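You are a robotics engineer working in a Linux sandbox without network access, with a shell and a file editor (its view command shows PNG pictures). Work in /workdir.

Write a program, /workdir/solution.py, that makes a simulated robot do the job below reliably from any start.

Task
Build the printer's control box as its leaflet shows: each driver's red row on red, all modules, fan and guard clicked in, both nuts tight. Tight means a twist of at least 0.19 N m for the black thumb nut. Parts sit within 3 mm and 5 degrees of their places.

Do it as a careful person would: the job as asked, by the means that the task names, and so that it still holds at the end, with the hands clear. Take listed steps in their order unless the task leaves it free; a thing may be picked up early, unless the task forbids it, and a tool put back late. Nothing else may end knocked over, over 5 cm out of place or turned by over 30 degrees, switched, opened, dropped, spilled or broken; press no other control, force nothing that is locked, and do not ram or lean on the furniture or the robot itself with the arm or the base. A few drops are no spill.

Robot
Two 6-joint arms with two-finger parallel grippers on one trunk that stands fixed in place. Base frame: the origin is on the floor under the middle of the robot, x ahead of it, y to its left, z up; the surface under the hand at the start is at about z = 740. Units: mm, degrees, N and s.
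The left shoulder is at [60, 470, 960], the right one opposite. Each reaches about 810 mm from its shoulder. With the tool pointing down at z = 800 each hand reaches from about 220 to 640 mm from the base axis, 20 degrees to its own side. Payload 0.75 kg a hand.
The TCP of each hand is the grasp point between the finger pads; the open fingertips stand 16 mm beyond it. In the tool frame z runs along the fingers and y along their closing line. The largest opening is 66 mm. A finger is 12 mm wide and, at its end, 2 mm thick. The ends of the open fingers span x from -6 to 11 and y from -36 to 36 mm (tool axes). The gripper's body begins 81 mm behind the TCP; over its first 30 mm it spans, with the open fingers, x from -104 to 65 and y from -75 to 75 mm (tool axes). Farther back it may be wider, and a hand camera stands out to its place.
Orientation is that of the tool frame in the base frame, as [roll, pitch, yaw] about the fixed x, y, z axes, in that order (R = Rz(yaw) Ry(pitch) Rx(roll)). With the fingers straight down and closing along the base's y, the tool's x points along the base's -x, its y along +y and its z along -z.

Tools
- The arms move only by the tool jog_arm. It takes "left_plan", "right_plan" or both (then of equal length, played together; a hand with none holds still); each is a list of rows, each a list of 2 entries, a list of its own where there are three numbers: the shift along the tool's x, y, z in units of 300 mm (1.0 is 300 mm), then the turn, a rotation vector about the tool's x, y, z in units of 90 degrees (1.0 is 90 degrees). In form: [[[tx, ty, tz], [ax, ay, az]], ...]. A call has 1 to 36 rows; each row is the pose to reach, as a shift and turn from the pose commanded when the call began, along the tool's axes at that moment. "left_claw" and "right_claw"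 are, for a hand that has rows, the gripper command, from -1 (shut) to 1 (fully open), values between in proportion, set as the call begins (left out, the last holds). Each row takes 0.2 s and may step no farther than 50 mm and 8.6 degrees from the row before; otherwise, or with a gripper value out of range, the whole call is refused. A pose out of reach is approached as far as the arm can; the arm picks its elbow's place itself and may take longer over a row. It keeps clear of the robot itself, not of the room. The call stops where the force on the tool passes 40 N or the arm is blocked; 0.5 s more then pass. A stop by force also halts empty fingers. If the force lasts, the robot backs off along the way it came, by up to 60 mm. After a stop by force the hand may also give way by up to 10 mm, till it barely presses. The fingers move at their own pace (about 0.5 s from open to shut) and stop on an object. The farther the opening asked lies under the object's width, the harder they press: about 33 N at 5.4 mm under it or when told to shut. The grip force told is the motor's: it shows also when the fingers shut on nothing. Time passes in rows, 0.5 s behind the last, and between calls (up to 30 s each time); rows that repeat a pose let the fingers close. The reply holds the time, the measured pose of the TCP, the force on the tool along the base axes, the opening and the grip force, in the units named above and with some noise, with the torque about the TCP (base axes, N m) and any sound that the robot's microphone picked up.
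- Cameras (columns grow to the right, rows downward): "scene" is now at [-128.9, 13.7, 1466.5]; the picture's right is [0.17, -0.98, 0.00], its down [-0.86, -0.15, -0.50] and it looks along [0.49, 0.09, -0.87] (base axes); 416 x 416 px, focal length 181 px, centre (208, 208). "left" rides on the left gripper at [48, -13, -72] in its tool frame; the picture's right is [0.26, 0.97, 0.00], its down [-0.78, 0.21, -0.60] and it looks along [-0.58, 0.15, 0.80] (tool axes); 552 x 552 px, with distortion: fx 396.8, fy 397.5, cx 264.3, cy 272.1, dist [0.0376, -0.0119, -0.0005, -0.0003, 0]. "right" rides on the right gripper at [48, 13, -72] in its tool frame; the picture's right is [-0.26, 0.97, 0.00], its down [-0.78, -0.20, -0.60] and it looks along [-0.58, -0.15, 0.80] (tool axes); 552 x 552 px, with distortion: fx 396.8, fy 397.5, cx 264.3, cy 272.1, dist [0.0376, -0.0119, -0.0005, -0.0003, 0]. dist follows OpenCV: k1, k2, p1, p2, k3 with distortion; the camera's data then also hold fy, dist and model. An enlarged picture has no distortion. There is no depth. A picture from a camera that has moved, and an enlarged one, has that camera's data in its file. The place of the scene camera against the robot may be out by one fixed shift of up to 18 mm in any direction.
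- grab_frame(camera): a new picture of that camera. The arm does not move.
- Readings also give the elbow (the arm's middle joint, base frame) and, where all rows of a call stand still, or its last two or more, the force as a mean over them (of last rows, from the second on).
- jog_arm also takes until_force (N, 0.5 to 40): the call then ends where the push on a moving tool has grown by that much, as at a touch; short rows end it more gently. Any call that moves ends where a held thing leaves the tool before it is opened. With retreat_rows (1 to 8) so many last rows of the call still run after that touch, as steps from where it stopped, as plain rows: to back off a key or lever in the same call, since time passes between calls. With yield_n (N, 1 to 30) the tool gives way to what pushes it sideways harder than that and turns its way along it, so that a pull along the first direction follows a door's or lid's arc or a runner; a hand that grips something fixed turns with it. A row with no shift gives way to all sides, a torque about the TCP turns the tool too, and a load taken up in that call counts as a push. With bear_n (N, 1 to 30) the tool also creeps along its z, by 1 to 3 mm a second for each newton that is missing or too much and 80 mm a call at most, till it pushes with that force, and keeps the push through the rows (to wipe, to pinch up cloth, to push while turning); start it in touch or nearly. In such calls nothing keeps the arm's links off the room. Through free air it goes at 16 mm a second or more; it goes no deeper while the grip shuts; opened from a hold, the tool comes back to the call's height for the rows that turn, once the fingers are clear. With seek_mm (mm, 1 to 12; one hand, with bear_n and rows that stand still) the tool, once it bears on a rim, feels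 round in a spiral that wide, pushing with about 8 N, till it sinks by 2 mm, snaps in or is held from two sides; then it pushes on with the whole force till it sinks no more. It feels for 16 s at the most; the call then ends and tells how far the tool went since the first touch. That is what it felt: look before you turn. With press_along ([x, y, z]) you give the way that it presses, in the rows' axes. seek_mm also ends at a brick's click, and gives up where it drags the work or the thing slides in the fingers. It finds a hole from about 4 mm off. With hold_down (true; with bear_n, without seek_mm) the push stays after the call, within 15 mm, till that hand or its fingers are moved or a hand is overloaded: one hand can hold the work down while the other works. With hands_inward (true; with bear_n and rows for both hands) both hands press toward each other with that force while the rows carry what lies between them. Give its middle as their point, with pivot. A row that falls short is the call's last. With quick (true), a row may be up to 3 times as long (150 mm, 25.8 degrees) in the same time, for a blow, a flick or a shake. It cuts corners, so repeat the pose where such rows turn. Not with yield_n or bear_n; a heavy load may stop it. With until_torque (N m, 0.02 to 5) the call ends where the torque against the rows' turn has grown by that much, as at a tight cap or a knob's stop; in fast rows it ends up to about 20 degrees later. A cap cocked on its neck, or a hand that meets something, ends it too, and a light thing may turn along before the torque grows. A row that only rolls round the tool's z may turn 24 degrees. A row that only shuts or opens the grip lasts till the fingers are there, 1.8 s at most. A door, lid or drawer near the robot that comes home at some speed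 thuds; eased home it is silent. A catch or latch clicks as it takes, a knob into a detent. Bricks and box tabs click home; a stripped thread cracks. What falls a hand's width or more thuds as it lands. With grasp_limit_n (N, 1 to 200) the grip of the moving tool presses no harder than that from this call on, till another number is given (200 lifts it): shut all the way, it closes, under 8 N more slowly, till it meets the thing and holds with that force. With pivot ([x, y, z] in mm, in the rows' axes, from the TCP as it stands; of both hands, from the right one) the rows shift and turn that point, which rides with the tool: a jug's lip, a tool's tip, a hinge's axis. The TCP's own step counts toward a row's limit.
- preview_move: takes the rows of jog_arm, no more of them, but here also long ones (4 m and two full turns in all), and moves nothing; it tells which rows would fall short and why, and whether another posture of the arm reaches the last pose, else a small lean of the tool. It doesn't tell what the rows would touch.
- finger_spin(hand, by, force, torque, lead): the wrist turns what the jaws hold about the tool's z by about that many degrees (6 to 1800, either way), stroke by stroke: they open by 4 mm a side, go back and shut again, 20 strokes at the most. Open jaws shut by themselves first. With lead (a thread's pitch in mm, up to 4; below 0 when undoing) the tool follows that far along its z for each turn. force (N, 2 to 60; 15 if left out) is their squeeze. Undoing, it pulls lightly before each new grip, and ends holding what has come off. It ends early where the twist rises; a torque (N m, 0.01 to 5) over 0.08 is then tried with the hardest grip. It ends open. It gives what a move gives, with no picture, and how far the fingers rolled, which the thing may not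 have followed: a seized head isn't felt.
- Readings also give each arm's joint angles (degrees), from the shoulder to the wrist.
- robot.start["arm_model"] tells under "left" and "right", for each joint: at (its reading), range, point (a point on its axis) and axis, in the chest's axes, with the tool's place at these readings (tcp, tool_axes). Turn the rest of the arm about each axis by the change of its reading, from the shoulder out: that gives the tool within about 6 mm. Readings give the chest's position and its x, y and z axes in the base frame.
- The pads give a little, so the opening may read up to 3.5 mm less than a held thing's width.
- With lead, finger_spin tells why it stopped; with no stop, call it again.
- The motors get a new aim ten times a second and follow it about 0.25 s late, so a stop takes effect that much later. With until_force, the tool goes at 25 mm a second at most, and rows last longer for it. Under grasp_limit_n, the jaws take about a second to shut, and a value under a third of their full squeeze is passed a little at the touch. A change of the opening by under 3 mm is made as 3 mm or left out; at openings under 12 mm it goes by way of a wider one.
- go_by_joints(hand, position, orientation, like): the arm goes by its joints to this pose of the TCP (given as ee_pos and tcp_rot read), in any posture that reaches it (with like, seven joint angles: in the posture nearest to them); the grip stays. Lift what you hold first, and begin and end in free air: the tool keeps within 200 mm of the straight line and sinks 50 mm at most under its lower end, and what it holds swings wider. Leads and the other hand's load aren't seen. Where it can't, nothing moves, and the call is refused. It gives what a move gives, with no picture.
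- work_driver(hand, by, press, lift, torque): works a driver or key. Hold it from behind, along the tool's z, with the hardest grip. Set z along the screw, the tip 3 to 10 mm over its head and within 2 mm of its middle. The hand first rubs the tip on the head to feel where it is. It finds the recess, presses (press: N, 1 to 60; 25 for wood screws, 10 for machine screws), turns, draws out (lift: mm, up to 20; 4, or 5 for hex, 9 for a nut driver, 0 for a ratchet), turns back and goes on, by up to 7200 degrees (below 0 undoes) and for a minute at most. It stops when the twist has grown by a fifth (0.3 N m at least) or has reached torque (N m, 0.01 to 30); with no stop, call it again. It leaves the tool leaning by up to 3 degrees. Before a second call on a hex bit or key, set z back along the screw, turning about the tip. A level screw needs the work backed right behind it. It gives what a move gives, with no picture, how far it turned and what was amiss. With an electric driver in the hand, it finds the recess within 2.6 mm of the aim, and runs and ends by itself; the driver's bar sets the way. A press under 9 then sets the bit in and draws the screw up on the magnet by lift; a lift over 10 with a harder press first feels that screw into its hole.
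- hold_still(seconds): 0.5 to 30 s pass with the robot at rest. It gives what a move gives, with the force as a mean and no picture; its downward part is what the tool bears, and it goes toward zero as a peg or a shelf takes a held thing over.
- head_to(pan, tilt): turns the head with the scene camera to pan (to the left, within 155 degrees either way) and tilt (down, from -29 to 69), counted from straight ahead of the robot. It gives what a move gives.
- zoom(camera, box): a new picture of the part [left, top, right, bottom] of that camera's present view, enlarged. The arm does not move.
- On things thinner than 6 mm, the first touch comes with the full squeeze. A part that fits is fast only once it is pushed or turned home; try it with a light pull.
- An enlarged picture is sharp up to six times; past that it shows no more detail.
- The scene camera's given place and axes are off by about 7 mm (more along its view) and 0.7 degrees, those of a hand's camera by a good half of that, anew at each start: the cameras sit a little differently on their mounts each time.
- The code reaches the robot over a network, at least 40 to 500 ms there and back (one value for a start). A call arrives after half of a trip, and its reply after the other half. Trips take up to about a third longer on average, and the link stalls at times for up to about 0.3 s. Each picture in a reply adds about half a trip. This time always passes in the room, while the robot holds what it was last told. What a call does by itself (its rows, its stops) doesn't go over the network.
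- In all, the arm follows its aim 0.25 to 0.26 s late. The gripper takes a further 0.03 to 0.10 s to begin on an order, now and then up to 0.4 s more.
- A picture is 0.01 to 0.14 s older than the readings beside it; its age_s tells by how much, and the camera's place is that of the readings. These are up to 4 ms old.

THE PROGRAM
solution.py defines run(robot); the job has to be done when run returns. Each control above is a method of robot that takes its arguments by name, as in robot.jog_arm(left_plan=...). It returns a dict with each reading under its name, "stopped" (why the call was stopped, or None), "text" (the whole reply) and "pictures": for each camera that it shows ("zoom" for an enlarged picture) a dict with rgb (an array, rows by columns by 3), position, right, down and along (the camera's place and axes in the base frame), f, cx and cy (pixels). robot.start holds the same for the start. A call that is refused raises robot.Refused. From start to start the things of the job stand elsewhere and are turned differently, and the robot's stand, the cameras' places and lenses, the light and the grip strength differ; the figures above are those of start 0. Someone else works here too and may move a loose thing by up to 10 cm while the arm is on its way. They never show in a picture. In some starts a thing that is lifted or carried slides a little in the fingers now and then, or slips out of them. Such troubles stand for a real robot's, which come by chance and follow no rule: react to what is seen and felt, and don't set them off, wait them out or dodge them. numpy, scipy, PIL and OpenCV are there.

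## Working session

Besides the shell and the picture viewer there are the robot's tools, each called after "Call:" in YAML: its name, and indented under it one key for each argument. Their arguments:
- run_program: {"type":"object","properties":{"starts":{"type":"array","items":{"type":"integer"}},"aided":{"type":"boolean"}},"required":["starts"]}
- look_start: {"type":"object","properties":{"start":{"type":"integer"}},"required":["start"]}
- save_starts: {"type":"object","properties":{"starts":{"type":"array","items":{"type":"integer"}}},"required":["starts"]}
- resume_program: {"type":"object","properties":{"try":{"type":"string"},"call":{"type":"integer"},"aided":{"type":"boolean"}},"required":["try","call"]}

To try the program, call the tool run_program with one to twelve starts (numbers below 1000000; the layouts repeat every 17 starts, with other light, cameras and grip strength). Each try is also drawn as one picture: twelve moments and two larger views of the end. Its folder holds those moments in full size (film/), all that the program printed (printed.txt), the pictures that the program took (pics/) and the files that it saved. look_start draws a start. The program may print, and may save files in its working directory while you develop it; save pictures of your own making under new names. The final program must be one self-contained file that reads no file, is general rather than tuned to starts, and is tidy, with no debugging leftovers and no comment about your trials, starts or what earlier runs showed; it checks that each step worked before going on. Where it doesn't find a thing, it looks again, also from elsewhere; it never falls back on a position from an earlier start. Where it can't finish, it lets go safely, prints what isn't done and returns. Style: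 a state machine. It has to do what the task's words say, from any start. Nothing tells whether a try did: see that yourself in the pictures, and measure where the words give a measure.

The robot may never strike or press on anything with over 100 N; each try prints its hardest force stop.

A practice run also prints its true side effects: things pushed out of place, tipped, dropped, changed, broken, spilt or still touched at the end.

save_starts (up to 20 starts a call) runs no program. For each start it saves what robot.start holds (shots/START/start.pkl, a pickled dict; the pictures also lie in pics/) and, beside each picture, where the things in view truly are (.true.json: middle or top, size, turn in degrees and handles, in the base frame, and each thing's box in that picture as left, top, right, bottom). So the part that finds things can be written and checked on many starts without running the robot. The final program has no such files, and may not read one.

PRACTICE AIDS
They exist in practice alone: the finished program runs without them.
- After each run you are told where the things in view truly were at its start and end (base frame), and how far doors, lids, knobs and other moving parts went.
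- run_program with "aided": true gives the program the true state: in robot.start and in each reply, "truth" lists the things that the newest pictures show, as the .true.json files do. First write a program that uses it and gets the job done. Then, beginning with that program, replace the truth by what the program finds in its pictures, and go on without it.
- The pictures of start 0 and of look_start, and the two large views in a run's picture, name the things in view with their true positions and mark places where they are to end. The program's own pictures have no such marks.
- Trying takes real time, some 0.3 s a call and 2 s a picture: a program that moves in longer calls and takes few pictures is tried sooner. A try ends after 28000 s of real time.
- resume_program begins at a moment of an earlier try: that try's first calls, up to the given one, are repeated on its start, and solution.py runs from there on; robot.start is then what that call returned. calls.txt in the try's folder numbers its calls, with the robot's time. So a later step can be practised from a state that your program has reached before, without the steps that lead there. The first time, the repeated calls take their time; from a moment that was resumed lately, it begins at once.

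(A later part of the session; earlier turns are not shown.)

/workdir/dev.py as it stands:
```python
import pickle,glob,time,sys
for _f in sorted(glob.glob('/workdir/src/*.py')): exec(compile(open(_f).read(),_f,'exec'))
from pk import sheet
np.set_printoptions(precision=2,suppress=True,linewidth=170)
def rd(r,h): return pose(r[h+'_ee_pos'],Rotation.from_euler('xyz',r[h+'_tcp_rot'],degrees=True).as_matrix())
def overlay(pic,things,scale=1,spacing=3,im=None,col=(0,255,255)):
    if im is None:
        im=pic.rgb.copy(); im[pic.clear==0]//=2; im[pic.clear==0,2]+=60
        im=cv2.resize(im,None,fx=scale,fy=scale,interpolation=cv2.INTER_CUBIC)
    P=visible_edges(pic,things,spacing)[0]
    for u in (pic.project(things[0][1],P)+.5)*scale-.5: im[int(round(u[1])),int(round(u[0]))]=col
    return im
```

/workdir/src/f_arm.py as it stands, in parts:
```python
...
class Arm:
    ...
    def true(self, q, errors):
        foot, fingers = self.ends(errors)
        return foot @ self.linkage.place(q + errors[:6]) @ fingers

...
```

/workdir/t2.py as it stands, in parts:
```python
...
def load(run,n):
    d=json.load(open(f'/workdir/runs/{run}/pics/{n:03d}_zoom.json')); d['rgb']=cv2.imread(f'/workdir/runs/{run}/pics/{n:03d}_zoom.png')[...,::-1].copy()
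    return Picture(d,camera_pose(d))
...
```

```bash
cd /workdir && cat src/b_shape.py src/c_models.py
```

```text
# ---------------------------------------------------------------- solids

class Shape:
    """A rigid thing made of coloured boxes and upright cylinders."""

    def __init__(self):
        self.solids = []

    def box(self, x, y, width, depth, bottom, top, colour, edges=True):
        self.solids.append((x, y, (bottom + top) / 2, width / 2, depth / 2, (top - bottom) / 2, 0, edges, *colour))
        return self

    def disc(self, x, y, diameter, bottom, top, colour, edges=True):
        self.solids.append((x, y, (bottom + top) / 2, diameter / 2, diameter / 2, (top - bottom) / 2, 1, edges, *colour))
        return self

    def frame(self, x, y, width, depth, wall, bottom, top, colour):
        for side in (-1, 1):
            self.box(x + side * (width - wall) / 2, y, wall, depth, bottom, top, colour)
            self.box(x, y + side * (depth - wall) / 2, width - 2 * wall, wall, bottom, top, colour)
        return self

    def add(self, other, offset=(0, 0, 0)):
        self.solids += [(*np.add(s[:3], offset), *s[3:]) for s in other.solids]
        return self

    def corners(self):
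        """The eight corners of the box round each solid."""
        S = np.array(self.solids)
        return S[:, None, :3] + S[:, None, 3:6] * (2 * np.indices((2, 2, 2)).reshape(3, -1).T - 1)

    def distance(self, points):
        """How far each point lies from the nearest solid."""
        S = np.array(self.solids, 'f4')
        offset = np.abs(points.astype('f4')[:, None] - S[:, :3])
        outside = np.maximum(offset - S[:, 3:6], 0) ** 2
        radial = np.maximum(np.hypot(offset[..., 0], offset[..., 1]) - S[:, 3], 0) ** 2
        return np.sqrt((np.where(S[:, 6] > 0, radial, outside[..., 0] + outside[..., 1]) + outside[..., 2]).min(1))

    def cast(self, origin, rays):
        """Nearest hit of each ray: its distance in ray lengths, and the colour seen there."""
        S = np.array(self.solids)
        depth = np.full(len(rays), np.inf)
        colour = np.zeros((len(rays), 3))
        rays = np.where(np.abs(rays) < 1e-9, 1e-9, rays)
        length = np.linalg.norm(rays, axis=1)
        to_middle = S[:, :3] - origin
        reach = np.sqrt(np.maximum((to_middle ** 2).sum(1) - (S[:, 3:6] ** 2).sum(1), 0))
        inside = reach == 0
        along = to_middle.astype('f4') @ (rays / length[:, None]).T.astype('f4')
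        k, n = np.nonzero((along > reach[:, None] - 0.01) | inside[:, None])
        o, d, half = -to_middle[k], rays[n], S[k, 3:6]
        near = (-np.sign(d) * half - o) / d
        far = (np.sign(d) * half - o) / d
        round_ = np.nonzero(S[k, 6])[0]
        if len(round_):
            a = (d[round_, :2] ** 2).sum(1)
            b = (d[round_, :2] * o[round_, :2]).sum(1)
            root = b * b - a * ((o[round_, :2] ** 2).sum(1) - half[round_, 0] ** 2)
            gap = np.where(root > 0, np.sqrt(np.abs(root)), -1e9)
            near[round_, 0] = near[round_, 1] = (-b - gap) / a
            far[round_, 0] = far[round_, 1] = (-b + gap) / a
        enter = np.maximum(np.maximum(near[:, 0], near[:, 1]), near[:, 2])
        leave = np.minimum(np.minimum(far[:, 0], far[:, 1]), far[:, 2])
        hit = np.nonzero((enter < leave) & (enter > 0))[0]
        hit = hit[np.argsort(-enter[hit], kind='stable')]
        shade = np.where(near[hit, 2] >= enter[hit], 1.0, np.where(near[hit, 0] >= enter[hit], 0.62, 0.58))
        depth[n[hit]] = enter[hit]
        colour[n[hit]] = S[k[hit], 8:] * shade[:, None]
        return depth, colour

    def edge_points(self, origin, spacing):
        """Points on the edges that face origin, with their directions; spacing is an angle in radians."""
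        S = np.array(self.solids)
        S = S[S[:, 7] > 0]
        starts, ends = [], []
        B = S[S[:, 6] == 0]
        for axis in range(3):
            i, j = (axis + 1) % 3, (axis + 2) % 3
            for si in (-1, 1):
                for sj in (-1, 1):
                    corner = np.zeros(3)
                    corner[[axis, i, j]] = -1, si, sj
                    a = B[:, :3] + B[:, 3:6] * corner
                    facing = (si * (origin[i] - a[:, i]) > 0) | (sj * (origin[j] - a[:, j]) > 0)
                    if i == 2 or j == 2:
                        facing &= (B[:, 5] > 0.05) | (corner[2] > 0)
                    corner[axis] = 1
                    starts.append(a[facing])
                    ends.append((B[:, :3] + B[:, 3:6] * corner)[facing])
        points, ways = [], []
        for x, y, z, radius, _, height in S[S[:, 6] == 1, :6]:
            toward = origin[:2] - (x, y)
            count = int(np.clip(6.3 * radius / (spacing * norm(origin - (x, y, z))), 8, 120))
            angle = np.arange(count) * 2 * np.pi / count
            ring = np.c_[np.cos(angle), np.sin(angle), np.zeros(count)]
            for level in (z + height, z - height)[:1 + (height > 0.05)]:
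                points.append((x, y, level) + radius * ring)
                ways.append(np.cross(UP, ring))
            if norm(toward) > 1.05 * radius:
                for side in (-1, 1):
                    a = np.arctan2(toward[1], toward[0]) + side * np.arccos(radius / norm(toward))
                    rim = np.array([[x + radius * np.cos(a), y + radius * np.sin(a), z]])
                    starts.append(rim - height * UP)
                    ends.append(rim + height * UP)
        a, b = np.vstack(starts), np.vstack(ends)
        seen = np.linalg.norm(unit(a - origin) - unit(b - origin), axis=1)
        count = np.minimum((seen / spacing + 0.35).astype(int), 150)
        index = np.repeat(np.arange(len(a)), count)
        share = (np.arange(len(index)) - np.repeat(np.cumsum(count) - count, count) + 0.5) / count[index]
        points.append(a[index] + (b - a)[index] * share[:, None])
        ways.append(unit(b - a)[index])
        return np.vstack(points), np.vstack(ways)


# ---------------------------------------------------------------- the parts

WOOD, GREY, WHITE, STEEL = (160, 125, 88), (165, 160, 152), (220, 216, 208), (175, 178, 188)
RED, GREEN, BLUE, YELLOW = (200, 40, 42), (65, 160, 75), (35, 75, 165), (220, 170, 25)
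ORANGE, PURPLE, TEAL, GOLD = (222, 115, 42), (105, 62, 160), (45, 125, 120), (205, 145, 35)
BLACK, HOLE, BRASS, LACQUER = (45, 45, 48), (30, 25, 20), (215, 175, 70), (65, 125, 90)

STUD_X, STUD_TOP = 80.0, 70.0
PLATE_TOP, BOARD_TOP, BOARD_THICKNESS, REST_TOP = 6.0, 19.6, 1.6, 14.0
HOOD_FOOT, HOOD_ROOF, COLLAR_TOP = 8.0, 56.0, 64.0
HOLDER_TOP, STRIP_TOP = 8.0, 6.0
SLEEVE_LENGTH, NUT_HEIGHT, FAN_HEIGHT, GUARD_HEIGHT = 40.0, 14.0, 20.0, 9.6


def plate_shape():
    shape = Shape().box(0, 0, 204, 148, 0, PLATE_TOP, STEEL)
    for x in (-STUD_X, STUD_X):
        for y, width in ((-53, 6.8), (0, 12), (53, 6.8)):
            shape.disc(x, y, width, PLATE_TOP, BOARD_TOP - BOARD_THICKNESS, BRASS)
        shape.disc(x, 0, 5.6, BOARD_TOP - BOARD_THICKNESS, STUD_TOP - 1, (100, 98, 95))
        shape.disc(x, 0, 4.1, STUD_TOP - 1, STUD_TOP, WHITE)
    return shape


def hood_shape():
    shape = Shape().box(0, 0, 200, 144, 0, HOOD_ROOF, ORANGE).frame(0, 0, 45.4, 45.4, 2.3, HOOD_ROOF, COLLAR_TOP, ORANGE)
    for x, width in ((-STUD_X, 7.3), (0, 31.7), (STUD_X, 7.3)):
        shape.disc(x, 0, width, HOOD_ROOF, HOOD_ROOF + 0.02, HOLE)
    for k in range(-5, 6):
        shape.box(14 * k, -72, 2.7, 0.04, 17, 41, (60, 35, 15))
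    return shape


def driver_shape():
    shape = Shape().box(0, 0, 17.5, 22.4, 2.47, 4.09, WHITE).box(0, 0, 11.96, 14.8, 4.09, 6.8, BLUE)
    for side, colour in ((-1, RED), (1, BLACK)):
        shape.box(6.4 * side, 0, 4.3, 22.35, 0, 2.47, colour).box(7.46 * side, 0, 2.58, 22.1, 4.09, 4.29, colour)
    for x in (-5.4, -1.8, 1.8, 5.4):
        shape.box(x, 0, 1.17, 14.8, 6.8, 15.85, BLUE)
    return shape


def sink_shape():
    shape = Shape().box(0, 0, 21.96, 21.9, 0, 3, GOLD)
    for x in np.linspace(-10.39, 10.39, 7):
        shape.box(x, 0, 1.18, 21.9, 3, 14, GOLD)
    return shape


def terminal_shape():
    shape = Shape().box(0, 0, 20.74, 12.83, 0, 14.36, GREEN)
    for x in (-7.5, -2.5, 2.5, 7.5):
        shape.disc(x, 0.2, 3.58, 14.36, 14.38, STEEL).box(x, -6.415, 3.05, 0.04, 5.1, 9.17, HOLE)
    return shape


def fuse_shape(colour):
    return Shape().box(0, 0, 18.7, 4.65, 0, 10.93, colour).box(0, 0, 19.3, 5.9, 10.93, 12.43, colour)


def guard_shape():
    top, gap = GUARD_HEIGHT, (90, 75, 60)
    shape = Shape().box(0, 0, 45, 45, 0, top, WHITE).box(0, 0, 37, 37, top, top + 0.01, gap)
    for k, width in enumerate((34.5, 23.4, 12.3)):
        shape.disc(0, 0, width, top, top + 0.02 + 0.02 * k, WHITE).disc(0, 0, width - 4.4, top, top + 0.03 + 0.02 * k, gap)
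    return shape.box(0, 0, 37, 2.2, top, top + 0.09, WHITE).box(0, 0, 2.2, 37, top, top + 0.09, WHITE)


def fan_shape():
    top = FAN_HEIGHT
    return Shape().box(0, 0, 40, 40, 0, top, (50, 50, 54)).disc(0, 0, 37.5, top, top + 0.02, (20, 20, 20)).disc(0, 0, 16, top, top + 0.04, WHITE)


def sleeve_shape():
    return Shape().disc(0, 0, 13.5, 0, SLEEVE_LENGTH, TEAL).disc(0, 0, 6.7, SLEEVE_LENGTH, SLEEVE_LENGTH + 0.02, (15, 40, 38))


def nut_shape():
    top = NUT_HEIGHT
    return Shape().disc(0, 0, 25.4, 0, top, BLACK).disc(0, 0, 9.9, top, top + 0.02, (150, 105, 40)).disc(0, 0, 6.8, top, top + 0.04, HOLE)


class Module:
    """A plug-in module.  Its origin lies where its body meets the socket's rim."""

    def __init__(self, name, shape, slot, place, socket, colour, rest, floor, width):
        self.name, self.shape, self.socket, self.colour = name, shape, socket, colour
        self.in_holder = np.array([(slot % 4 - 1.5) * 40, (1 - slot // 4) * 46, rest])
        self.on_board = np.array([*place, socket[2]])
        self.floor, self.width = floor, width


DRIVER = driver_shape()
RADIO = Shape().box(0, 0, 24.46, 15.47, 0, 10.7, PURPLE).box(0, 0, 15.36, 11.7, 10.7, 10.72, WHITE)
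MODULES = [Module(f'driver {k + 1}', DRIVER, slot, (29 * (k - 2), 42.1), (4.5, 22.6, 7.8), RED, 16.6, 6.2, 14.8)
           for k, slot in enumerate((0, 1, 2, 3, 7))] + [
    Module('heater relay', Shape().box(0, 0, 18.62, 15.06, 0, 14.2, ORANGE), 6, (42, 0), (19.3, 15.35, 6.9), ORANGE, 15.57, 2, 15.1),
    Module('heat sink', sink_shape(), 5, (0, 0), (21.3, 21.3, 4.85), BLACK, 12.96, 2, 21.9),
    Module('radio module', RADIO, 4, (-42, 0), (23.3, 11.3, 6.85), PURPLE, 15.33, 1, 15.5),
    Module('yellow fuse', fuse_shape(YELLOW), 11, (61, -41.95), (19.9, 6.75, 8.85), YELLOW, 16.98, 2, 5.5),
    Module('red fuse', fuse_shape(RED), 10, (30, -41.95), (19.9, 6.75, 8.85), RED, 16.98, 2, 5.5),
    Module('left terminal block', terminal_shape(), 8, (-62, -41.95), (22.95, 13.3, 7.85), GREEN, 15.82, 2, 12.8),
    Module('right terminal block', terminal_shape(), 9, (-30, -41.95), (22.95, 13.3, 7.85), GREEN, 15.82, 2, 12.8)]
CAPACITOR = (1, -41.95)


def board_shape():
    """The main board; its origin lies in the middle of its upper face."""
    shape = Shape().box(0, 0, 180, 124, -BOARD_THICKNESS, 0, LACQUER)
    shape.disc(*CAPACITOR, 15.9, 0, 22.1, BLACK).disc(*CAPACITOR, 12.1, 22.1, 22.12, WHITE)
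    for x in (-79.2, 79.2):
        shape.disc(x, 0, 12, 0, 0.02, (215, 200, 130)).disc(x, 0, 6.6, 0, 0.04, HOLE)
    for module in MODULES:
        (x, y, top), (width, depth, _) = module.on_board, module.socket
        if module.shape is DRIVER:
            shape.frame(x - 6.4, y, width, depth, 1.45, 0, top, RED).frame(x + 6.4, y, width, depth, 1.45, 0, top, BLACK)
        else:
            shape.frame(x, y, width, depth, 2.3, 0, top, module.colour)
    return shape


def holder_shape():
    shape = Shape().box(0, 0, 166.7, 131.2, 0, HOLDER_TOP, GREY)
    for module in MODULES:
        x, y, top = module.in_holder
        for offset in (-6.4, 6.4) if module.shape is DRIVER else (0,):
            shape.box(x + offset, y, module.socket[0] + 0.7, module.socket[1] + 0.7, HOLDER_TOP, top, GREY)
    return shape


def strip_shape():
    return Shape().box(0, 0, 92.7, 33, 0, STRIP_TOP, GREY)


def stand_shape():
    """The front of the platform that the robot stands on."""
    return Shape().box(-40, 0, 400, 1300, 0, 95, BLACK, edges=False)


def rest_shape():
    """Room for the rest on which the main board waits."""
    return Shape().box(0, 0, 150, 110, 0, REST_TOP, WOOD, edges=False)
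```

```bash
cd /workdir && cat src/d_vision.py; cat t5.py; cat x9.py; cat S L
```

```text
# ---------------------------------------------------------------- fitting models to pictures

TONES = np.array([[0.33, 0.33, 0.33], [0.7, -0.7, 0.0], [-0.35, -0.35, 0.7]], 'f4').T


class Picture:
    """A picture without distortion, from a camera at the pose `at`."""

    def __init__(self, data, at):
        self.f, self.centre, self.at = data['f'], np.array([data['cx'], data['cy']]) - 0.5, at
        self.rgb = data['rgb']
        self.size = self.rgb.shape[0]
        self.tones = self.rgb.astype('f4') @ TONES
        self.clear = np.ones(self.rgb.shape[:2], np.uint8)
        self.reliefs = {}

    def within(self, frame):
        """The same picture for poses that are given in this frame."""
        other = copy.copy(self)
        other.at = inv(frame) @ self.at
        return other

    def project(self, T, points):
        X = apply(inv(self.at) @ T, points)
        return X[:, :2] / np.maximum(X[:, 2:], 1.0) * self.f + self.centre

    def rays(self, pixels):
        return np.c_[(pixels - self.centre) / self.f, np.ones(len(pixels))] @ self.at[:3, :3].T

    def shows(self, pixels, margin=3):
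        inside = ((pixels > margin) & (pixels < self.size - 1 - margin)).all(1)
        cell = np.clip(pixels, 0, self.size - 1).astype(int)
        return inside & (self.clear[cell[:, 1], cell[:, 0]] > 0)

    def trace(self, things, pixels):
        """Depth, colour and index of the thing (a shape with its pose) that each pixel should show."""
        rays = self.rays(pixels)
        depth, colour = np.full(len(rays), np.inf), np.tile(np.array(WOOD, float), (len(rays), 1))
        index = np.full(len(rays), -1)
        for k, (shape, T) in enumerate(things):
            d, c = shape.cast(apply(inv(T), self.at[:3, 3]), rays @ T[:3, :3])
            nearer = d < depth
            depth[nearer], colour[nearer], index[nearer] = d[nearer], c[nearer], k
        return depth, colour, index

    def motion(self, T, points):
        """How the points' pixels move with a step of T (see nudged): an N x 2 x 6 array."""
        arm = points @ T[:3, :3].T
        X = (arm + T[:3, 3] - self.at[:3, 3]) @ self.at[:3, :3]
        lens = np.zeros((len(X), 2, 3))
        lens[:, 0, 0] = lens[:, 1, 1] = 1
        lens[:, :, 2] = -X[:, :2] / X[:, 2:]
        lens = lens @ self.at[:3, :3].T * (self.f / X[:, 2])[:, None, None]
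        return np.concatenate([lens, np.cross(arm[:, None], lens) * np.pi / 180], axis=2)

    def outline(self, shape, T):
        """The box (left, top, right, bottom) that holds the shape's image."""
        pixels = self.project(T, shape.corners().reshape(-1, 3))
        return np.r_[pixels.min(0), pixels.max(0)]

    def hide(self, T, points, margin):
        """Leave out the convex patch that the points span, and margin pixels round it."""
        hull = cv2.convexHull(np.clip(self.project(T, points), -20000, 20000).astype(np.int32))
        cv2.fillConvexPoly(self.clear, hull, 0)
        cv2.polylines(self.clear, [hull], True, 0, 2 * int(margin) + 1)
        self.reliefs = {}

    def relief(self, factor, width):
        if (factor, width) not in self.reliefs:
            size = self.size // factor
            crop = slice(0, size * factor)
            tones = cv2.resize(self.tones[crop, crop], (size, size), interpolation=cv2.INTER_AREA)
            clear = cv2.resize(self.clear[crop, crop] * 255, (size, size), interpolation=cv2.INTER_AREA) > 250
            self.reliefs[factor, width] = relief(tones, clear, width)
        return self.reliefs[factor, width]


def relief(tones, clear, width):
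    """Local contrast, levelled so that no bright spot outweighs the rest."""
    weight = clear.astype('f4')[..., None]
    tones = tones * weight

    def mean(sigma):
        return cv2.GaussianBlur(tones, (0, 0), sigma) / (cv2.GaussianBlur(weight, (0, 0), sigma)[..., None] + 1e-3)

    detail = (mean(0.8) - mean(width)) * weight
    return detail / np.sqrt((detail ** 2).sum(2, keepdims=True) + 12.0 ** 2)


def sketch(pic, things, factor, width, beyond=0):
    """The relief that the first thing should give in the shrunk picture, with its corner and 3-D points."""
    shape, T = things[0]
    size = pic.size // factor
    box = (pic.outline(shape, T) / factor + (-6, -6, 7, 7)).astype(int)
    left, top, right, bottom = np.clip(box, -beyond, size + beyond)
    if right - left < 14 or bottom - top < 14:
        return None
    rows, columns = np.mgrid[top:bottom, left:right]
    pixels = (np.c_[columns.ravel(), rows.ravel()] + 0.5) * factor - 0.5
    depth, colour, index = pic.trace(things, pixels)
    own = (index == 0).reshape(rows.shape)
    if own.sum() < 30:
        return None
    points = apply(inv(T), pic.at[:3, 3] + pic.rays(pixels) * np.where(index == 0, depth, 0)[:, None])
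    near = cv2.dilate(own.astype(np.uint8), np.ones((9, 9), np.uint8))
    tones = colour.astype('f4').reshape(*rows.shape, 3) @ TONES
    return relief(tones, np.ones_like(own), width) * near[..., None], np.array([left, top]), points.reshape(*rows.shape, 3), own


def solve_points(pic, T, points, pixels, prior, noise):
    """The pose near the prior (pose, spreads) that lays the points on the pixels."""
    for scale in (6, 3, 1.5, 1, 1):
        miss = pixels - pic.project(T, points)
        weight = 1 / (1 + (miss ** 2).sum(1) / (scale * noise) ** 2) / noise ** 2
        J = pic.motion(T, points)
        stiffness = np.diag(1 / np.asarray(prior[1], float) ** 2)
        T = nudged(T, np.linalg.solve(np.einsum('nki,n,nkj->ij', J, weight, J) + stiffness,
                                      np.einsum('nki,n,nk->i', J, weight, miss) + stiffness @ between(T, prior[0])))
    return T


def slide_match(pic, things, spread, reach, turns=(0,), sizes=(1,), detail=100):
    """Slide the first thing's sketch over the picture, by up to reach pixels.  Gives its pose and the likeness."""
    shape, T = things[0]
    box = pic.outline(shape, T)
    factor = int(np.clip(round(max(box[2:] - box[:2]) / detail), 1, 4))
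    steps = int(min(reach, pic.size) / factor) + 1
    drawn = sketch(pic, things, factor, 4.0, min(steps, 40))
    if drawn is None:
        return T, 0.0
    pattern, corner, points, own = drawn
    seen = pic.relief(factor, 4.0)
    pad = steps + 41
    seen = cv2.copyMakeBorder(seen, pad, pad, pad, pad, cv2.BORDER_CONSTANT)
    height, width = own.shape
    left, top = corner + pad - steps
    window = seen[top:top + height + 2 * steps, left:left + width + 2 * steps]
    best = (-1.0, None)
    for turn in turns:
        for size in sizes:
            warp = cv2.getRotationMatrix2D((width / 2, height / 2), turn, size)
            warped = cv2.warpAffine(pattern, warp, (width, height))
            _, score, _, where = cv2.minMaxLoc(cv2.matchTemplate(window, warped, cv2.TM_CCORR))
            score /= np.sqrt((warped ** 2).sum() * (pattern ** 2).sum()) + 1e-6
            if score > best[0]:
                warp[:, 2] += corner + where - steps
                best = (score, warp)
    rows, columns = np.nonzero(own)
    some = np.linspace(0, len(rows) - 1, 40).astype(int)
    pixels = (np.c_[columns[some], rows[some], np.ones(40)] @ best[1].T + 0.5) * factor - 0.5
    chosen = points[rows[some], columns[some]]
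    start = nudged(T, np.r_[np.diff(pic.rays(np.array([pic.project(T, chosen).mean(0), pixels.mean(0)])), axis=0)[0]
                            * (inv(pic.at) @ T)[2, 3], 0, 0, 0])
    return solve_points(pic, start, chosen, pixels, (T, spread), 4.0 * factor), best[0]


def patch_match(pic, things, prior, factor, steps=5):
    """Refine the first thing's pose by sliding small patches of its sketch."""
    T = things[0][1]
    drawn = sketch(pic, things, factor, 3.0)
    if drawn is None:
        return T
    pattern, corner, points, own = drawn
    seen = cv2.copyMakeBorder(pic.relief(factor, 3.0), steps, steps, steps, steps, cv2.BORDER_CONSTANT)
    half = 10
    marks, pixels = [], []
    strength = cv2.cornerMinEigenVal(np.abs(pattern).sum(2) + pattern[..., 0] + pattern[..., 1], 9) * own
    for _ in range(60):
        _, peak, _, (column, row) = cv2.minMaxLoc(strength)
        if peak < 1e-3:
            break
        cv2.circle(strength, (column, row), 8, 0, -1)
        top, left = max(row - half, 0), max(column - half, 0)
        patch = pattern[top:row + half + 1, left:column + half + 1]
        y, x = top + corner[1], left + corner[0]
        window = seen[y:y + patch.shape[0] + 2 * steps, x:x + patch.shape[1] + 2 * steps]
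        _, score, _, where = cv2.minMaxLoc(cv2.matchTemplate(window, patch, cv2.TM_CCORR_NORMED))
        if score > 0.45:
            marks.append(points[row, column])
            pixels.append((corner + (column, row) + where - steps + 0.5) * factor - 0.5)
    if len(marks) < 4:
        return T
    return solve_points(pic, T, np.array(marks), np.array(pixels), prior, 0.8 * factor)


def visible_edges(pic, things, spacing):
    """The first thing's visible edge points, their normals in the picture, and the change of tone across them."""
    shape, T = things[0]
    points, ways = shape.edge_points(apply(inv(T), pic.at[:3, 3]), spacing / pic.f)
    pixels = pic.project(T, points)
    keep = np.nonzero(pic.shows(pixels))[0]
    depth = pic.trace(things, pixels[keep])[0]
    keep = keep[depth > apply(inv(pic.at) @ T, points[keep])[:, 2] - 0.15]
    across = unit(pic.project(T, points[keep] + 0.1 * ways[keep]) - pixels[keep])[:, ::-1] * (1, -1)
    colour = pic.trace(things, np.vstack([pixels[keep] + 1.2 * across, pixels[keep] - 1.2 * across]))[1]
    change = (colour[:len(keep)] - colour[len(keep):]) @ TONES
    marked = np.linalg.norm(change, axis=1) > 12
    return points[keep[marked]], across[marked], unit(change[marked]), keep[marked]


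def edge_profiles(pic, pixels, across, change, reach):
    """Along each normal, the peaks of the expected change of tone: their offsets and strengths (0 to 1)."""
    offsets = np.arange(-reach - 1.0, reach + 1.01, 0.5)
    line = pixels[:, None] + offsets[:, None] * across[:, None]
    tones = 0
    for side in (-1.5, 0, 1.5):
        where = (line + side * across[:, None, ::-1] * (1, -1)).astype('f4')
        tones = tones + cv2.remap(pic.tones, where, None, cv2.INTER_CUBIC, borderMode=cv2.BORDER_REPLICATE) / 3
    slope = (tones[:, 3:] - tones[:, :-3]) / 1.5
    rise = np.einsum('nkc,nc->nk', slope, change)
    size = np.linalg.norm(slope, axis=2) + 1e-6
    value = np.maximum(rise, 0) * np.sqrt(np.clip(rise / size, 0, 1))
    before, here, after = value[:, :-2], value[:, 1:-1], value[:, 2:]
    peak = (here > before) & (here >= after)
    where = offsets[1:-4] + 0.75 + 0.25 * (after - before) / np.maximum(2 * here - before - after, 1e-6) * peak
    return where, peak * here ** 2 / (here ** 2 + 5.0 ** 2)


def nearest_peaks(where, strength, expected, width):
    pick = np.argmax(strength * np.exp(-0.5 * ((where - expected[:, None]) / width) ** 2), axis=1)
    rows = np.arange(len(pick))
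    miss = where[rows, pick] - expected
    return miss, strength[rows, pick] / (1 + (miss / width) ** 2) ** 2


def edge_fit(pics, things, prior, reaches=(6, 3)):
    """Fit the first thing's edges.  Gives its pose, the share of edges found and the pose's stiffness."""
    shape, T = things[0]
    base = np.diag(1 / np.asarray(prior[1], float) ** 2)
    stiffness, share = base, 0.0
    for reach in reaches:
        rows = []
        for pic in pics:
            box = np.clip(pic.outline(shape, T), 0, pic.size)
            spacing = np.clip(max(box[2:] - box[:2]) / 50, 3, 8)
            points, across, change, _ = visible_edges(pic, [(shape, T)] + list(things[1:]), spacing)
            if len(points):
                rows.append((np.einsum('nk,nki->ni', across, pic.motion(T, points)),
                             *edge_profiles(pic, pic.project(T, points), across, change, reach)))
        if sum(len(row[0]) for row in rows) < 12:
            return T, 0.0, base
        J, where, strength = (np.vstack(part) for part in zip(*rows))
        step, trust = np.zeros(6), min(1.0, 150 / len(J))
        for width in np.geomspace(0.6 * reach, 0.8, 6):
            miss, weight = nearest_peaks(where, strength, J @ step, width)
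            stiffness = J.T @ (J * weight[:, None]) * trust + base
            step += np.linalg.solve(stiffness, J.T @ (weight * miss) * trust + base @ (between(T, prior[0]) - step))
        miss, weight = nearest_peaks(where, strength, J @ step, 1.5)
        T, share = nudged(T, step), weight.mean()
    return T, share, stiffness


def locate(pic, things, doubt, spread):
    """Fit the first thing, which may lie doubt mm from its given pose.  Gives its pose and the share of edges found."""
    shape, T = things[0]
    prior, others = (T, spread), list(things[1:])
    reach = doubt * pic.f / norm(T[:3, 3] - pic.at[:3, 3])
    if reach > 14:
        turn = min(2 * spread[5], 9)
        T, _ = slide_match(pic, things, spread, reach, (-turn, -turn / 2, 0, turn / 2, turn), (0.94, 1, 1.06))
    if reach > 5:
        box = np.clip(pic.outline(shape, T), 0, pic.size)
        factor = int(np.clip(max(box[2:] - box[:2]) / 130, 1, 3))
        for factor in (factor, max(factor - 1, 1 + (factor > 1))):
            T = patch_match(pic, [(shape, T)] + others, prior, factor)
    return edge_fit([pic], [(shape, T)] + others, prior)[:2]
from dev import *
class R: pass
F=pickle.load(open('found.pkl','rb'))
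DR=[(-6,-3),(3,-2),(-9,-5),(-9,3),(-3,-12),(-7,1),(-5,-7),(0,-11),(-18,-5),(-1,-7),(2,11),(-26,8),(1,6),(0,6),(-8,4),(-24,-11),(-13,-3)]
def mk(s):
    r=R(); r.start=pickle.load(open('shots/0/start.pkl','rb')); j=Job(r)
    for th,(n,T) in zip((j.hood,j.board,j.plate,j.holder,j.strip,j.fan,j.guard,*j.nuts),F[s]):
        th.root.local=np.eye(4); T=shift(*DR[s])@T
        if th in(j.fan,j.guard): T=T@spin(wrap(yaw_of(T)+90,90)-90-yaw_of(T))
        th.found_at(T)
    return j
if __name__=='__main__':
  for s in map(int,sys.argv[1:]):
    j=mk(s); out=''; t0=time.time()
    for p in j.parts:
        p.root.measured=True; out+=' '
        for _ in range(3):
            try: j.park=lambda a:None; j.choose()
            except Hopeless: out+='XX'; break
            out+='%s%.0f'%(j.arm.name[0],180-tilt_of(j.grip))
            if j.place is p.place: break
            if j.place: out+='>(%d,%d)'%tuple(j.place.pose[:2,3]); p.put(None,j.place.pose@spin(j.turn))
            else: out+='F'; p.local=shift(*45*unit((j.arm.shoulder-p.pose[:3,3])*(1,1,0)))@p.local
        p.fitted=True
        p.put(p.place.home,p.place.seat)
        if p is j.board:
            a=j.plate.pose; T=j.site(); d=apply(inv(a),T[:3,3]); sw=np.degrees(np.arctan2(d[0],-d[1]))
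            j.plate.local=T@spin(.4*sw); out+=' (y%.0f sw%.0f yaw%.0f)'%(T[1,3],sw,yaw_of(j.plate.pose))
    print(s,out,'%.0fs'%(time.time()-t0),flush=True)
def run(robot):
    job=load_state('/workdir/runs/%s/state_%d.pkl'%RESUME,Counting(robot))
    if 'PATCH' in globals(): PATCH(job)
    drive(job,getattr(job,job._next),globals().get('UNTIL'))
#!/bin/bash
# short summary of a run's log
./L $1 | awk '/^-- approach/{printf "\n%s |",substr($0,13)} /^-- back_off/{printf " BACK"} /^-- (recover|put_back|refind|search|retry|fetch)/{printf " %s",toupper($2)} /TROUBLE/{printf " {%s}",$0} /close_in/{match($0,/miss \[[^]]*\]/); printf " %s m%s",$1,substr($0,RSTART+5,RLENGTH-5)} /^-- (lower|back_off)/{match(last,/proud \[[^]]*\]/); if(!w) printf " e%s",substr(last,RSTART+6,RLENGTH-6)} /proud/{last=$0; w=/wiggle|close_in/} /wiggle/{match($0,/proud \[[^]]*\]/); printf " w%s",substr($0,RSTART+6,RLENGTH-6)} /heard|stopped/{sub(/^ *<[0-9]+ [a-z_]+> /,""); printf " <%s>",substr($0,1,60); h=1} / bear /{if(h){match($0,/proud.*\] gap/); printf " %s",substr($0,RSTART+6,RLENGTH-10)}; h=0} / release doubt/{match($0,/share.*\]/); printf " => %s",substr($0,RSTART+6,RLENGTH-6)} END{print ""}' | sed -E 's/(\.[0-9])[0-9]/\1/g; s/moved //'
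#!/bin/bash
# show the log of the last (or given) run, squeezed
if [ -d "runs/$1" ] && [ -n "$1" ]; then d=runs/$1; else d=$(ls -d runs/${1:-}* | tail -1); fi
sed 's/  */ /g; s/\[ /[/g; s/ \]/]/g; s/\.\([] ]\)/\1/g' $d/log.txt
```

```bash
cd /workdir; nproc; for g in "0 1 2 3" "4 5 6 7" "8 9 10 11 12" "13 14 15 16"; do python t5.py $g > /tmp/t5_${g// /_}.txt & done; wait; cat /tmp/t5_*.txt | sort -n
```

```text
2
0  l0 (y30 sw9 yaw-84) r18 r12 r3 r0 r0 r0 r0 r6 r0 r0 r6 r0 r30 r30 l9 r36>(450,90)l0 r15>(570,-300)r0 l42>(450,90)l0 l48Fl42>(540,180)l3 32s
1  l0 (y38 sw3 yaw-80) r24 r15 r6 r0 r0 r0 r0 r9 r0 r0 r9 r0 r30 r48>(480,120)l0 l21 r24Fr24Fr24F r21>(570,-270)r0 l30 l39Fl30 56s
2  l0 (y31 sw15 yaw-83) r18 r12 r3 r0 r0 r0 r0 r6 r0 r0 r6 r0 r30 r48>(450,90)l3 l9 r36>(450,90)l0 r15>(330,-180)r0 l30 l39>(510,150)l3 28s
3  l0 (y58 sw15 yaw-95) r24 r15 r9 r0 r0 r0 r3 r15 r0 r0 r18 r9 r27 r30 l24 r42>(450,90)l0 r18>(540,-180)r0 l27 l39>(510,150)l3 13s
4  l0 (y38 sw15 yaw-89) r21 r12 r3 r0 r0 r0 r0 r9 r0 r0 r9 r3 r30 r30 l18 r42>(450,90)l0 r9>(330,-210)r0 l30 l39Fl30 22s
5  l0 (y59 sw12 yaw-92) r27 r18 r9 r0 r0 r0 r3 r15 r0 r0 r15 r9 r30 r36>(420,90)l0 l12 r39>(450,90)l0 r12>(570,-300)r0 l24 l48>(540,180)l3 25s
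6  l0 (y52 sw15 yaw-91) r24 r15 r6 r0 r0 r0 r3 r12 r0 r0 r15 r6 r27 r30 l24 r42>(450,90)l0 r21>(300,-240)r0 l15 l42>(450,90)l3 24s
7  l0 (y48 sw9 yaw-91) r24 r15 r6 r0 r0 r0 r0 r12 r0 r0 r12 r6 r30 r48>(420,60)l0 l21 r42>(450,90)l0 r24>(570,-240)r0 l3 l30 27s
8  l0 (y57 sw0 yaw-85) r27 r18 r9 r3 r0 r0 r3 r15 r0 r0 r15 r6 r30 r48>(540,-180)r0 l12 r42>(450,90)l0 r0 l21 l36>(570,270)l3 18s
9  l0 (y43 sw15 yaw-83) r24 r15 r6 r0 r0 r0 r0 r12 r0 r0 r9 r3 r30 l39>(420,90)l0 l9 r36>(450,90)l0 r27>(570,-270)r0 l45>(270,240)l0 l30 29s
10  l0 (y32 sw15 yaw-87) r18 r12 r3 r0 r0 r0 r0 r9 r0 r0 r9 r0 r30 r36>(420,90)l0 l9 r42>(450,90)l0 r48>(570,-300)r0 l30 l48Fl45>(450,90)l3 25s
11  l0 (y37 sw15 yaw-88) r21 r12 r3 r0 r0 r0 r0 r9 r0 r0 r9 r0 r39>(420,60)l0 r51>(570,-240)r0 l6 r42>(450,90)l0 r15>(570,-300)r0 l30 l36>(570,240)l3 35s
12  l0 (y47 sw6 yaw-89) r24 r15 r6 r0 r0 r0 r0 r12 r0 r0 r12 r3 r21 r18 l18 r39>(450,90)l0 r39Fr24>(570,-270)r0 l21 l39Fl30 12s
13  l0 (y30 sw3 yaw-81) r21 r12 r3 r0 r0 r0 r0 r6 r0 r0 r6 r0 r39>(420,60)l0 r48>(570,-240)r0 l9 r36>(450,90)l0 r18>(570,-300)r0 l30 l48>(540,180)l3 27s
14  l0 (y48 sw15 yaw-88) r24 r15 r6 r0 r0 r0 r0 r12 r0 r0 r12 r3 r30 r48>(540,-270)r0 l6 r42>(450,90)l0 r0 l30 l42Fl30 18s
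15  l0 (y87 sw9 yaw-93) r30 r24 r15 r9 r0 r0 r12 r21 r0 r0 r21 r15 r30 r39>(420,60)l0 l9 r42>(450,90)l0 r12>(540,-210)r0 l27 l42Fl30 23s
16  l0 (y21 sw15 yaw-85) r15 r9 r0 r0 r0 r0 r0 r6 r0 r0 r6 r0 r30 r39>(300,-150)r0 l12 r39>(450,90)l0 r9>(330,-150)r0 l24 l30 38s
```

View /workdir/start0/pics/000_scene.png

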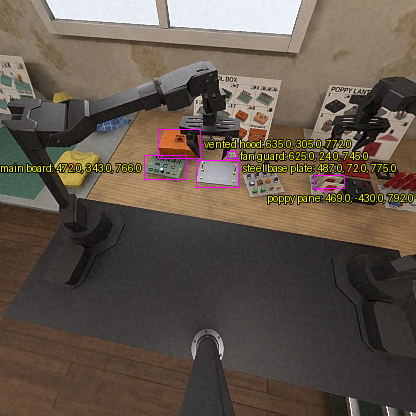

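```bash
cd /workdir && python - <<'E'
import json,glob,collections
ext=collections.defaultdict(list)
for f in glob.glob('shots/*/pics/*scene.true.json'):
    d=json.load(open(f)); L=d if isinstance(d,list) else d.get('things',d)
    for t in L:
        ext[t.get('name')].append(t)
for k,v in ext.items():
    t=v[0]; key='middle' if 'middle' in t else 'top'
    import numpy as np
    P=np.array([x.get('middle',x.get('top')) for x in v]); print(k,len(v),P.min(0),P.max(0),t.get('size'))
E
cat sub.py
```

```text
def sub(p,a,b):
    p='/workdir/'+p; s=open(p).read(); assert s.count(a)==1,(p,s.count(a),a); open(p,'w').write(s.replace(a,b))
def cut(p,a,b,new):
    p='/workdir/'+p; s=open(p).read(); i=s.index(a); k=s.index(b,i) if b else len(s); open(p,'w').write(s[:i]+new+s[k:])Traceback (most recent call last):
  File "<stdin>", line 10, in <module>
    return umr_minimum(a, axis, None, out, keepdims, initial, where)
TypeError: '<=' not supported between instances of 'NoneType' and 'NoneType'
```

```bash
cd /workdir && head -c 900 shots/0/pics/*scene.true.json; python - <<'E'
import json,glob,collections,numpy as np
ext=collections.defaultdict(list)
for f in glob.glob('shots/*/pics/*.true.json'):
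    d=json.load(open(f)); L=d if isinstance(d,list) else d.get('things',d)
    for t in L:
        ext[t.get('name')].append(t)
print()
for k,v in ext.items():
    try:
        P=np.array([x.get('middle') or x.get('top') for x in v],float); print(k,len(v),P.min(0),P.max(0),v[0].get('size'))
    except Exception as e: print(k,'?',v[0])
E
```

```text
{"time_s": 0.0, "things": [{"name": "steel base plate", "centre": [487.0, 72.0, 775.0], "size": [204.0, 148.0, 70.0], "yaw": -87.0, "tilt": 0, "foot_top_z": [740.0, 810.0], "box": [196, 160, 239, 187]}, {"name": "main board", "centre": [472.0, 343.0, 766.0], "size": [180.0, 124.0, 24.0], "yaw": -94.0, "tilt": 0, "foot_top_z": [754.0, 778.0], "box": [144, 155, 186, 179]}, {"name": "vented hood", "centre": [635.0, 305.0, 772.0], "size": [200.0, 144.0, 64.0], "yaw": -86.0, "tilt": 0, "foot_top_z": [740.0, 804.0], "box": [158, 129, 200, 158]}, {"name": "spacer sleeve", "centre": [614.0, -47.0, 766.0], "size": [14.0, 14.0, 40.0], "yaw": 107.0, "tilt": 0, "foot_top_z": [746.0, 786.0]}, {"name": "motor driver", "centre": [521.0, -193.0, 761.0], "size": [18.0, 22.0, 22.0], "yaw": -69.0, "tilt": 0, "foot_top_z": [750.0, 772.0]}, {"name": "motor driver", "centre": [478.0, -209.0, 761.0], "size": [
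steel base plate 51 nan nan [204.0, 148.0, 70.0]
main board 51 nan nan [180.0, 124.0, 24.0]
vented hood 51 nan nan [200.0, 144.0, 64.0]
spacer sleeve 72 nan nan [14.0, 14.0, 40.0]
motor driver 213 nan nan [18.0, 22.0, 22.0]
radio module 48 nan nan [25.0, 16.0, 17.0]
heat sink 51 nan nan [22.0, 22.0, 17.0]
heater relay 48 nan nan [19.0, 16.0, 21.0]
terminal block 96 nan nan [21.0, 13.0, 21.0]
yellow blade fuse 30 nan nan [19.0, 5.0, 19.0]
cooling fan 27 nan nan [40.0, 40.0, 20.0]
fan guard 15 nan nan [45.0, 45.0, 10.0]
black thumb nut 6 nan nan [26.0, 26.0, 14.0]
poppy pane 12 nan nan [82.0, 3.0, 92.0]
module holder 3 nan nan [168.0, 132.0, 17.0]
red blade fuse 42 nan nan [19.0, 5.0, 19.0]
```

```bash
cd /workdir && python - <<'E'
import json,glob,collections,numpy as np
ext=collections.defaultdict(list)
for f in glob.glob('shots/*/pics/*.true.json'):
    for t in json.load(open(f))['things']: ext[t.get('name')].append(t)
for k,v in ext.items():
    P=np.array([x.get('centre') for x in v],float); print(k,len(v),P.min(0),P.max(0),v[0].get('size'))
E
ls runs | tail; ls runs/055_start0 | head -30
```

```text
steel base plate 51 [448.  62. 775.] [487.  99. 775.] [204.0, 148.0, 70.0]
main board 51 [347. 297. 766.] [499. 359. 766.] [180.0, 124.0, 24.0]
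vented hood 51 [627. 304. 772.] [694. 369. 772.] [200.0, 144.0, 64.0]
spacer sleeve 72 [ 564. -161.  766.] [674.   0. 766.] [14.0, 14.0, 40.0]
motor driver 213 [ 386. -261.  761.] [542. -77. 761.] [18.0, 22.0, 22.0]
radio module 48 [ 340. -135.  757.] [489. -76. 757.] [25.0, 16.0, 17.0]
heat sink 51 [ 344. -173.  758.] [ 491. -113.  758.] [22.0, 22.0, 17.0]
heater relay 48 [ 393. -213.  759.] [ 494. -150.  759.] [19.0, 16.0, 21.0]
terminal block 96 [ 335. -191.  759.] [445. -59. 759.] [21.0, 13.0, 21.0]
yellow blade fuse 30 [ 354. -256.  760.] [ 450. -171.  760.] [19.0, 5.0, 19.0]
cooling fan 27 [565. 115. 750.] [683. 213. 750.] [40.0, 40.0, 20.0]
fan guard 15 [597.  24. 745.] [637.  82. 745.] [45.0, 45.0, 10.0]
black thumb nut 6 [ 487. -232.  747.] [ 629. -216.  747.] [26.0, 26.0, 14.0]
poppy pane 12 [ 433. -430.  792.] [ 505. -430.  792.] [82.0, 3.0, 92.0]
module holder 3 [ 346. -143.  748.] [ 346. -143.  748.] [168.0, 132.0, 17.0]
red blade fuse 42 [ 373. -227.  760.] [ 448. -134.  760.] [19.0, 5.0, 19.0]
052_start4
053_start4
054_start0
054_start1
054_start2
054_start3
055_start0
055_start1
055_start11
055_start8
calls.txt
film
film.png
log.txt
pics
printed.txt
solution.py
state_102.pkl
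state_103.pkl
state_115.pkl
state_123.pkl
state_141.pkl
state_153.pkl
state_173.pkl
state_176.pkl
state_188.pkl
state_205.pkl
state_206.pkl
state_218.pkl
state_228.pkl
state_229.pkl
state_241.pkl
state_247.pkl
state_250.pkl
state_261.pkl
state_272.pkl
state_283.pkl
state_294.pkl
state_305.pkl
state_316.pkl
```

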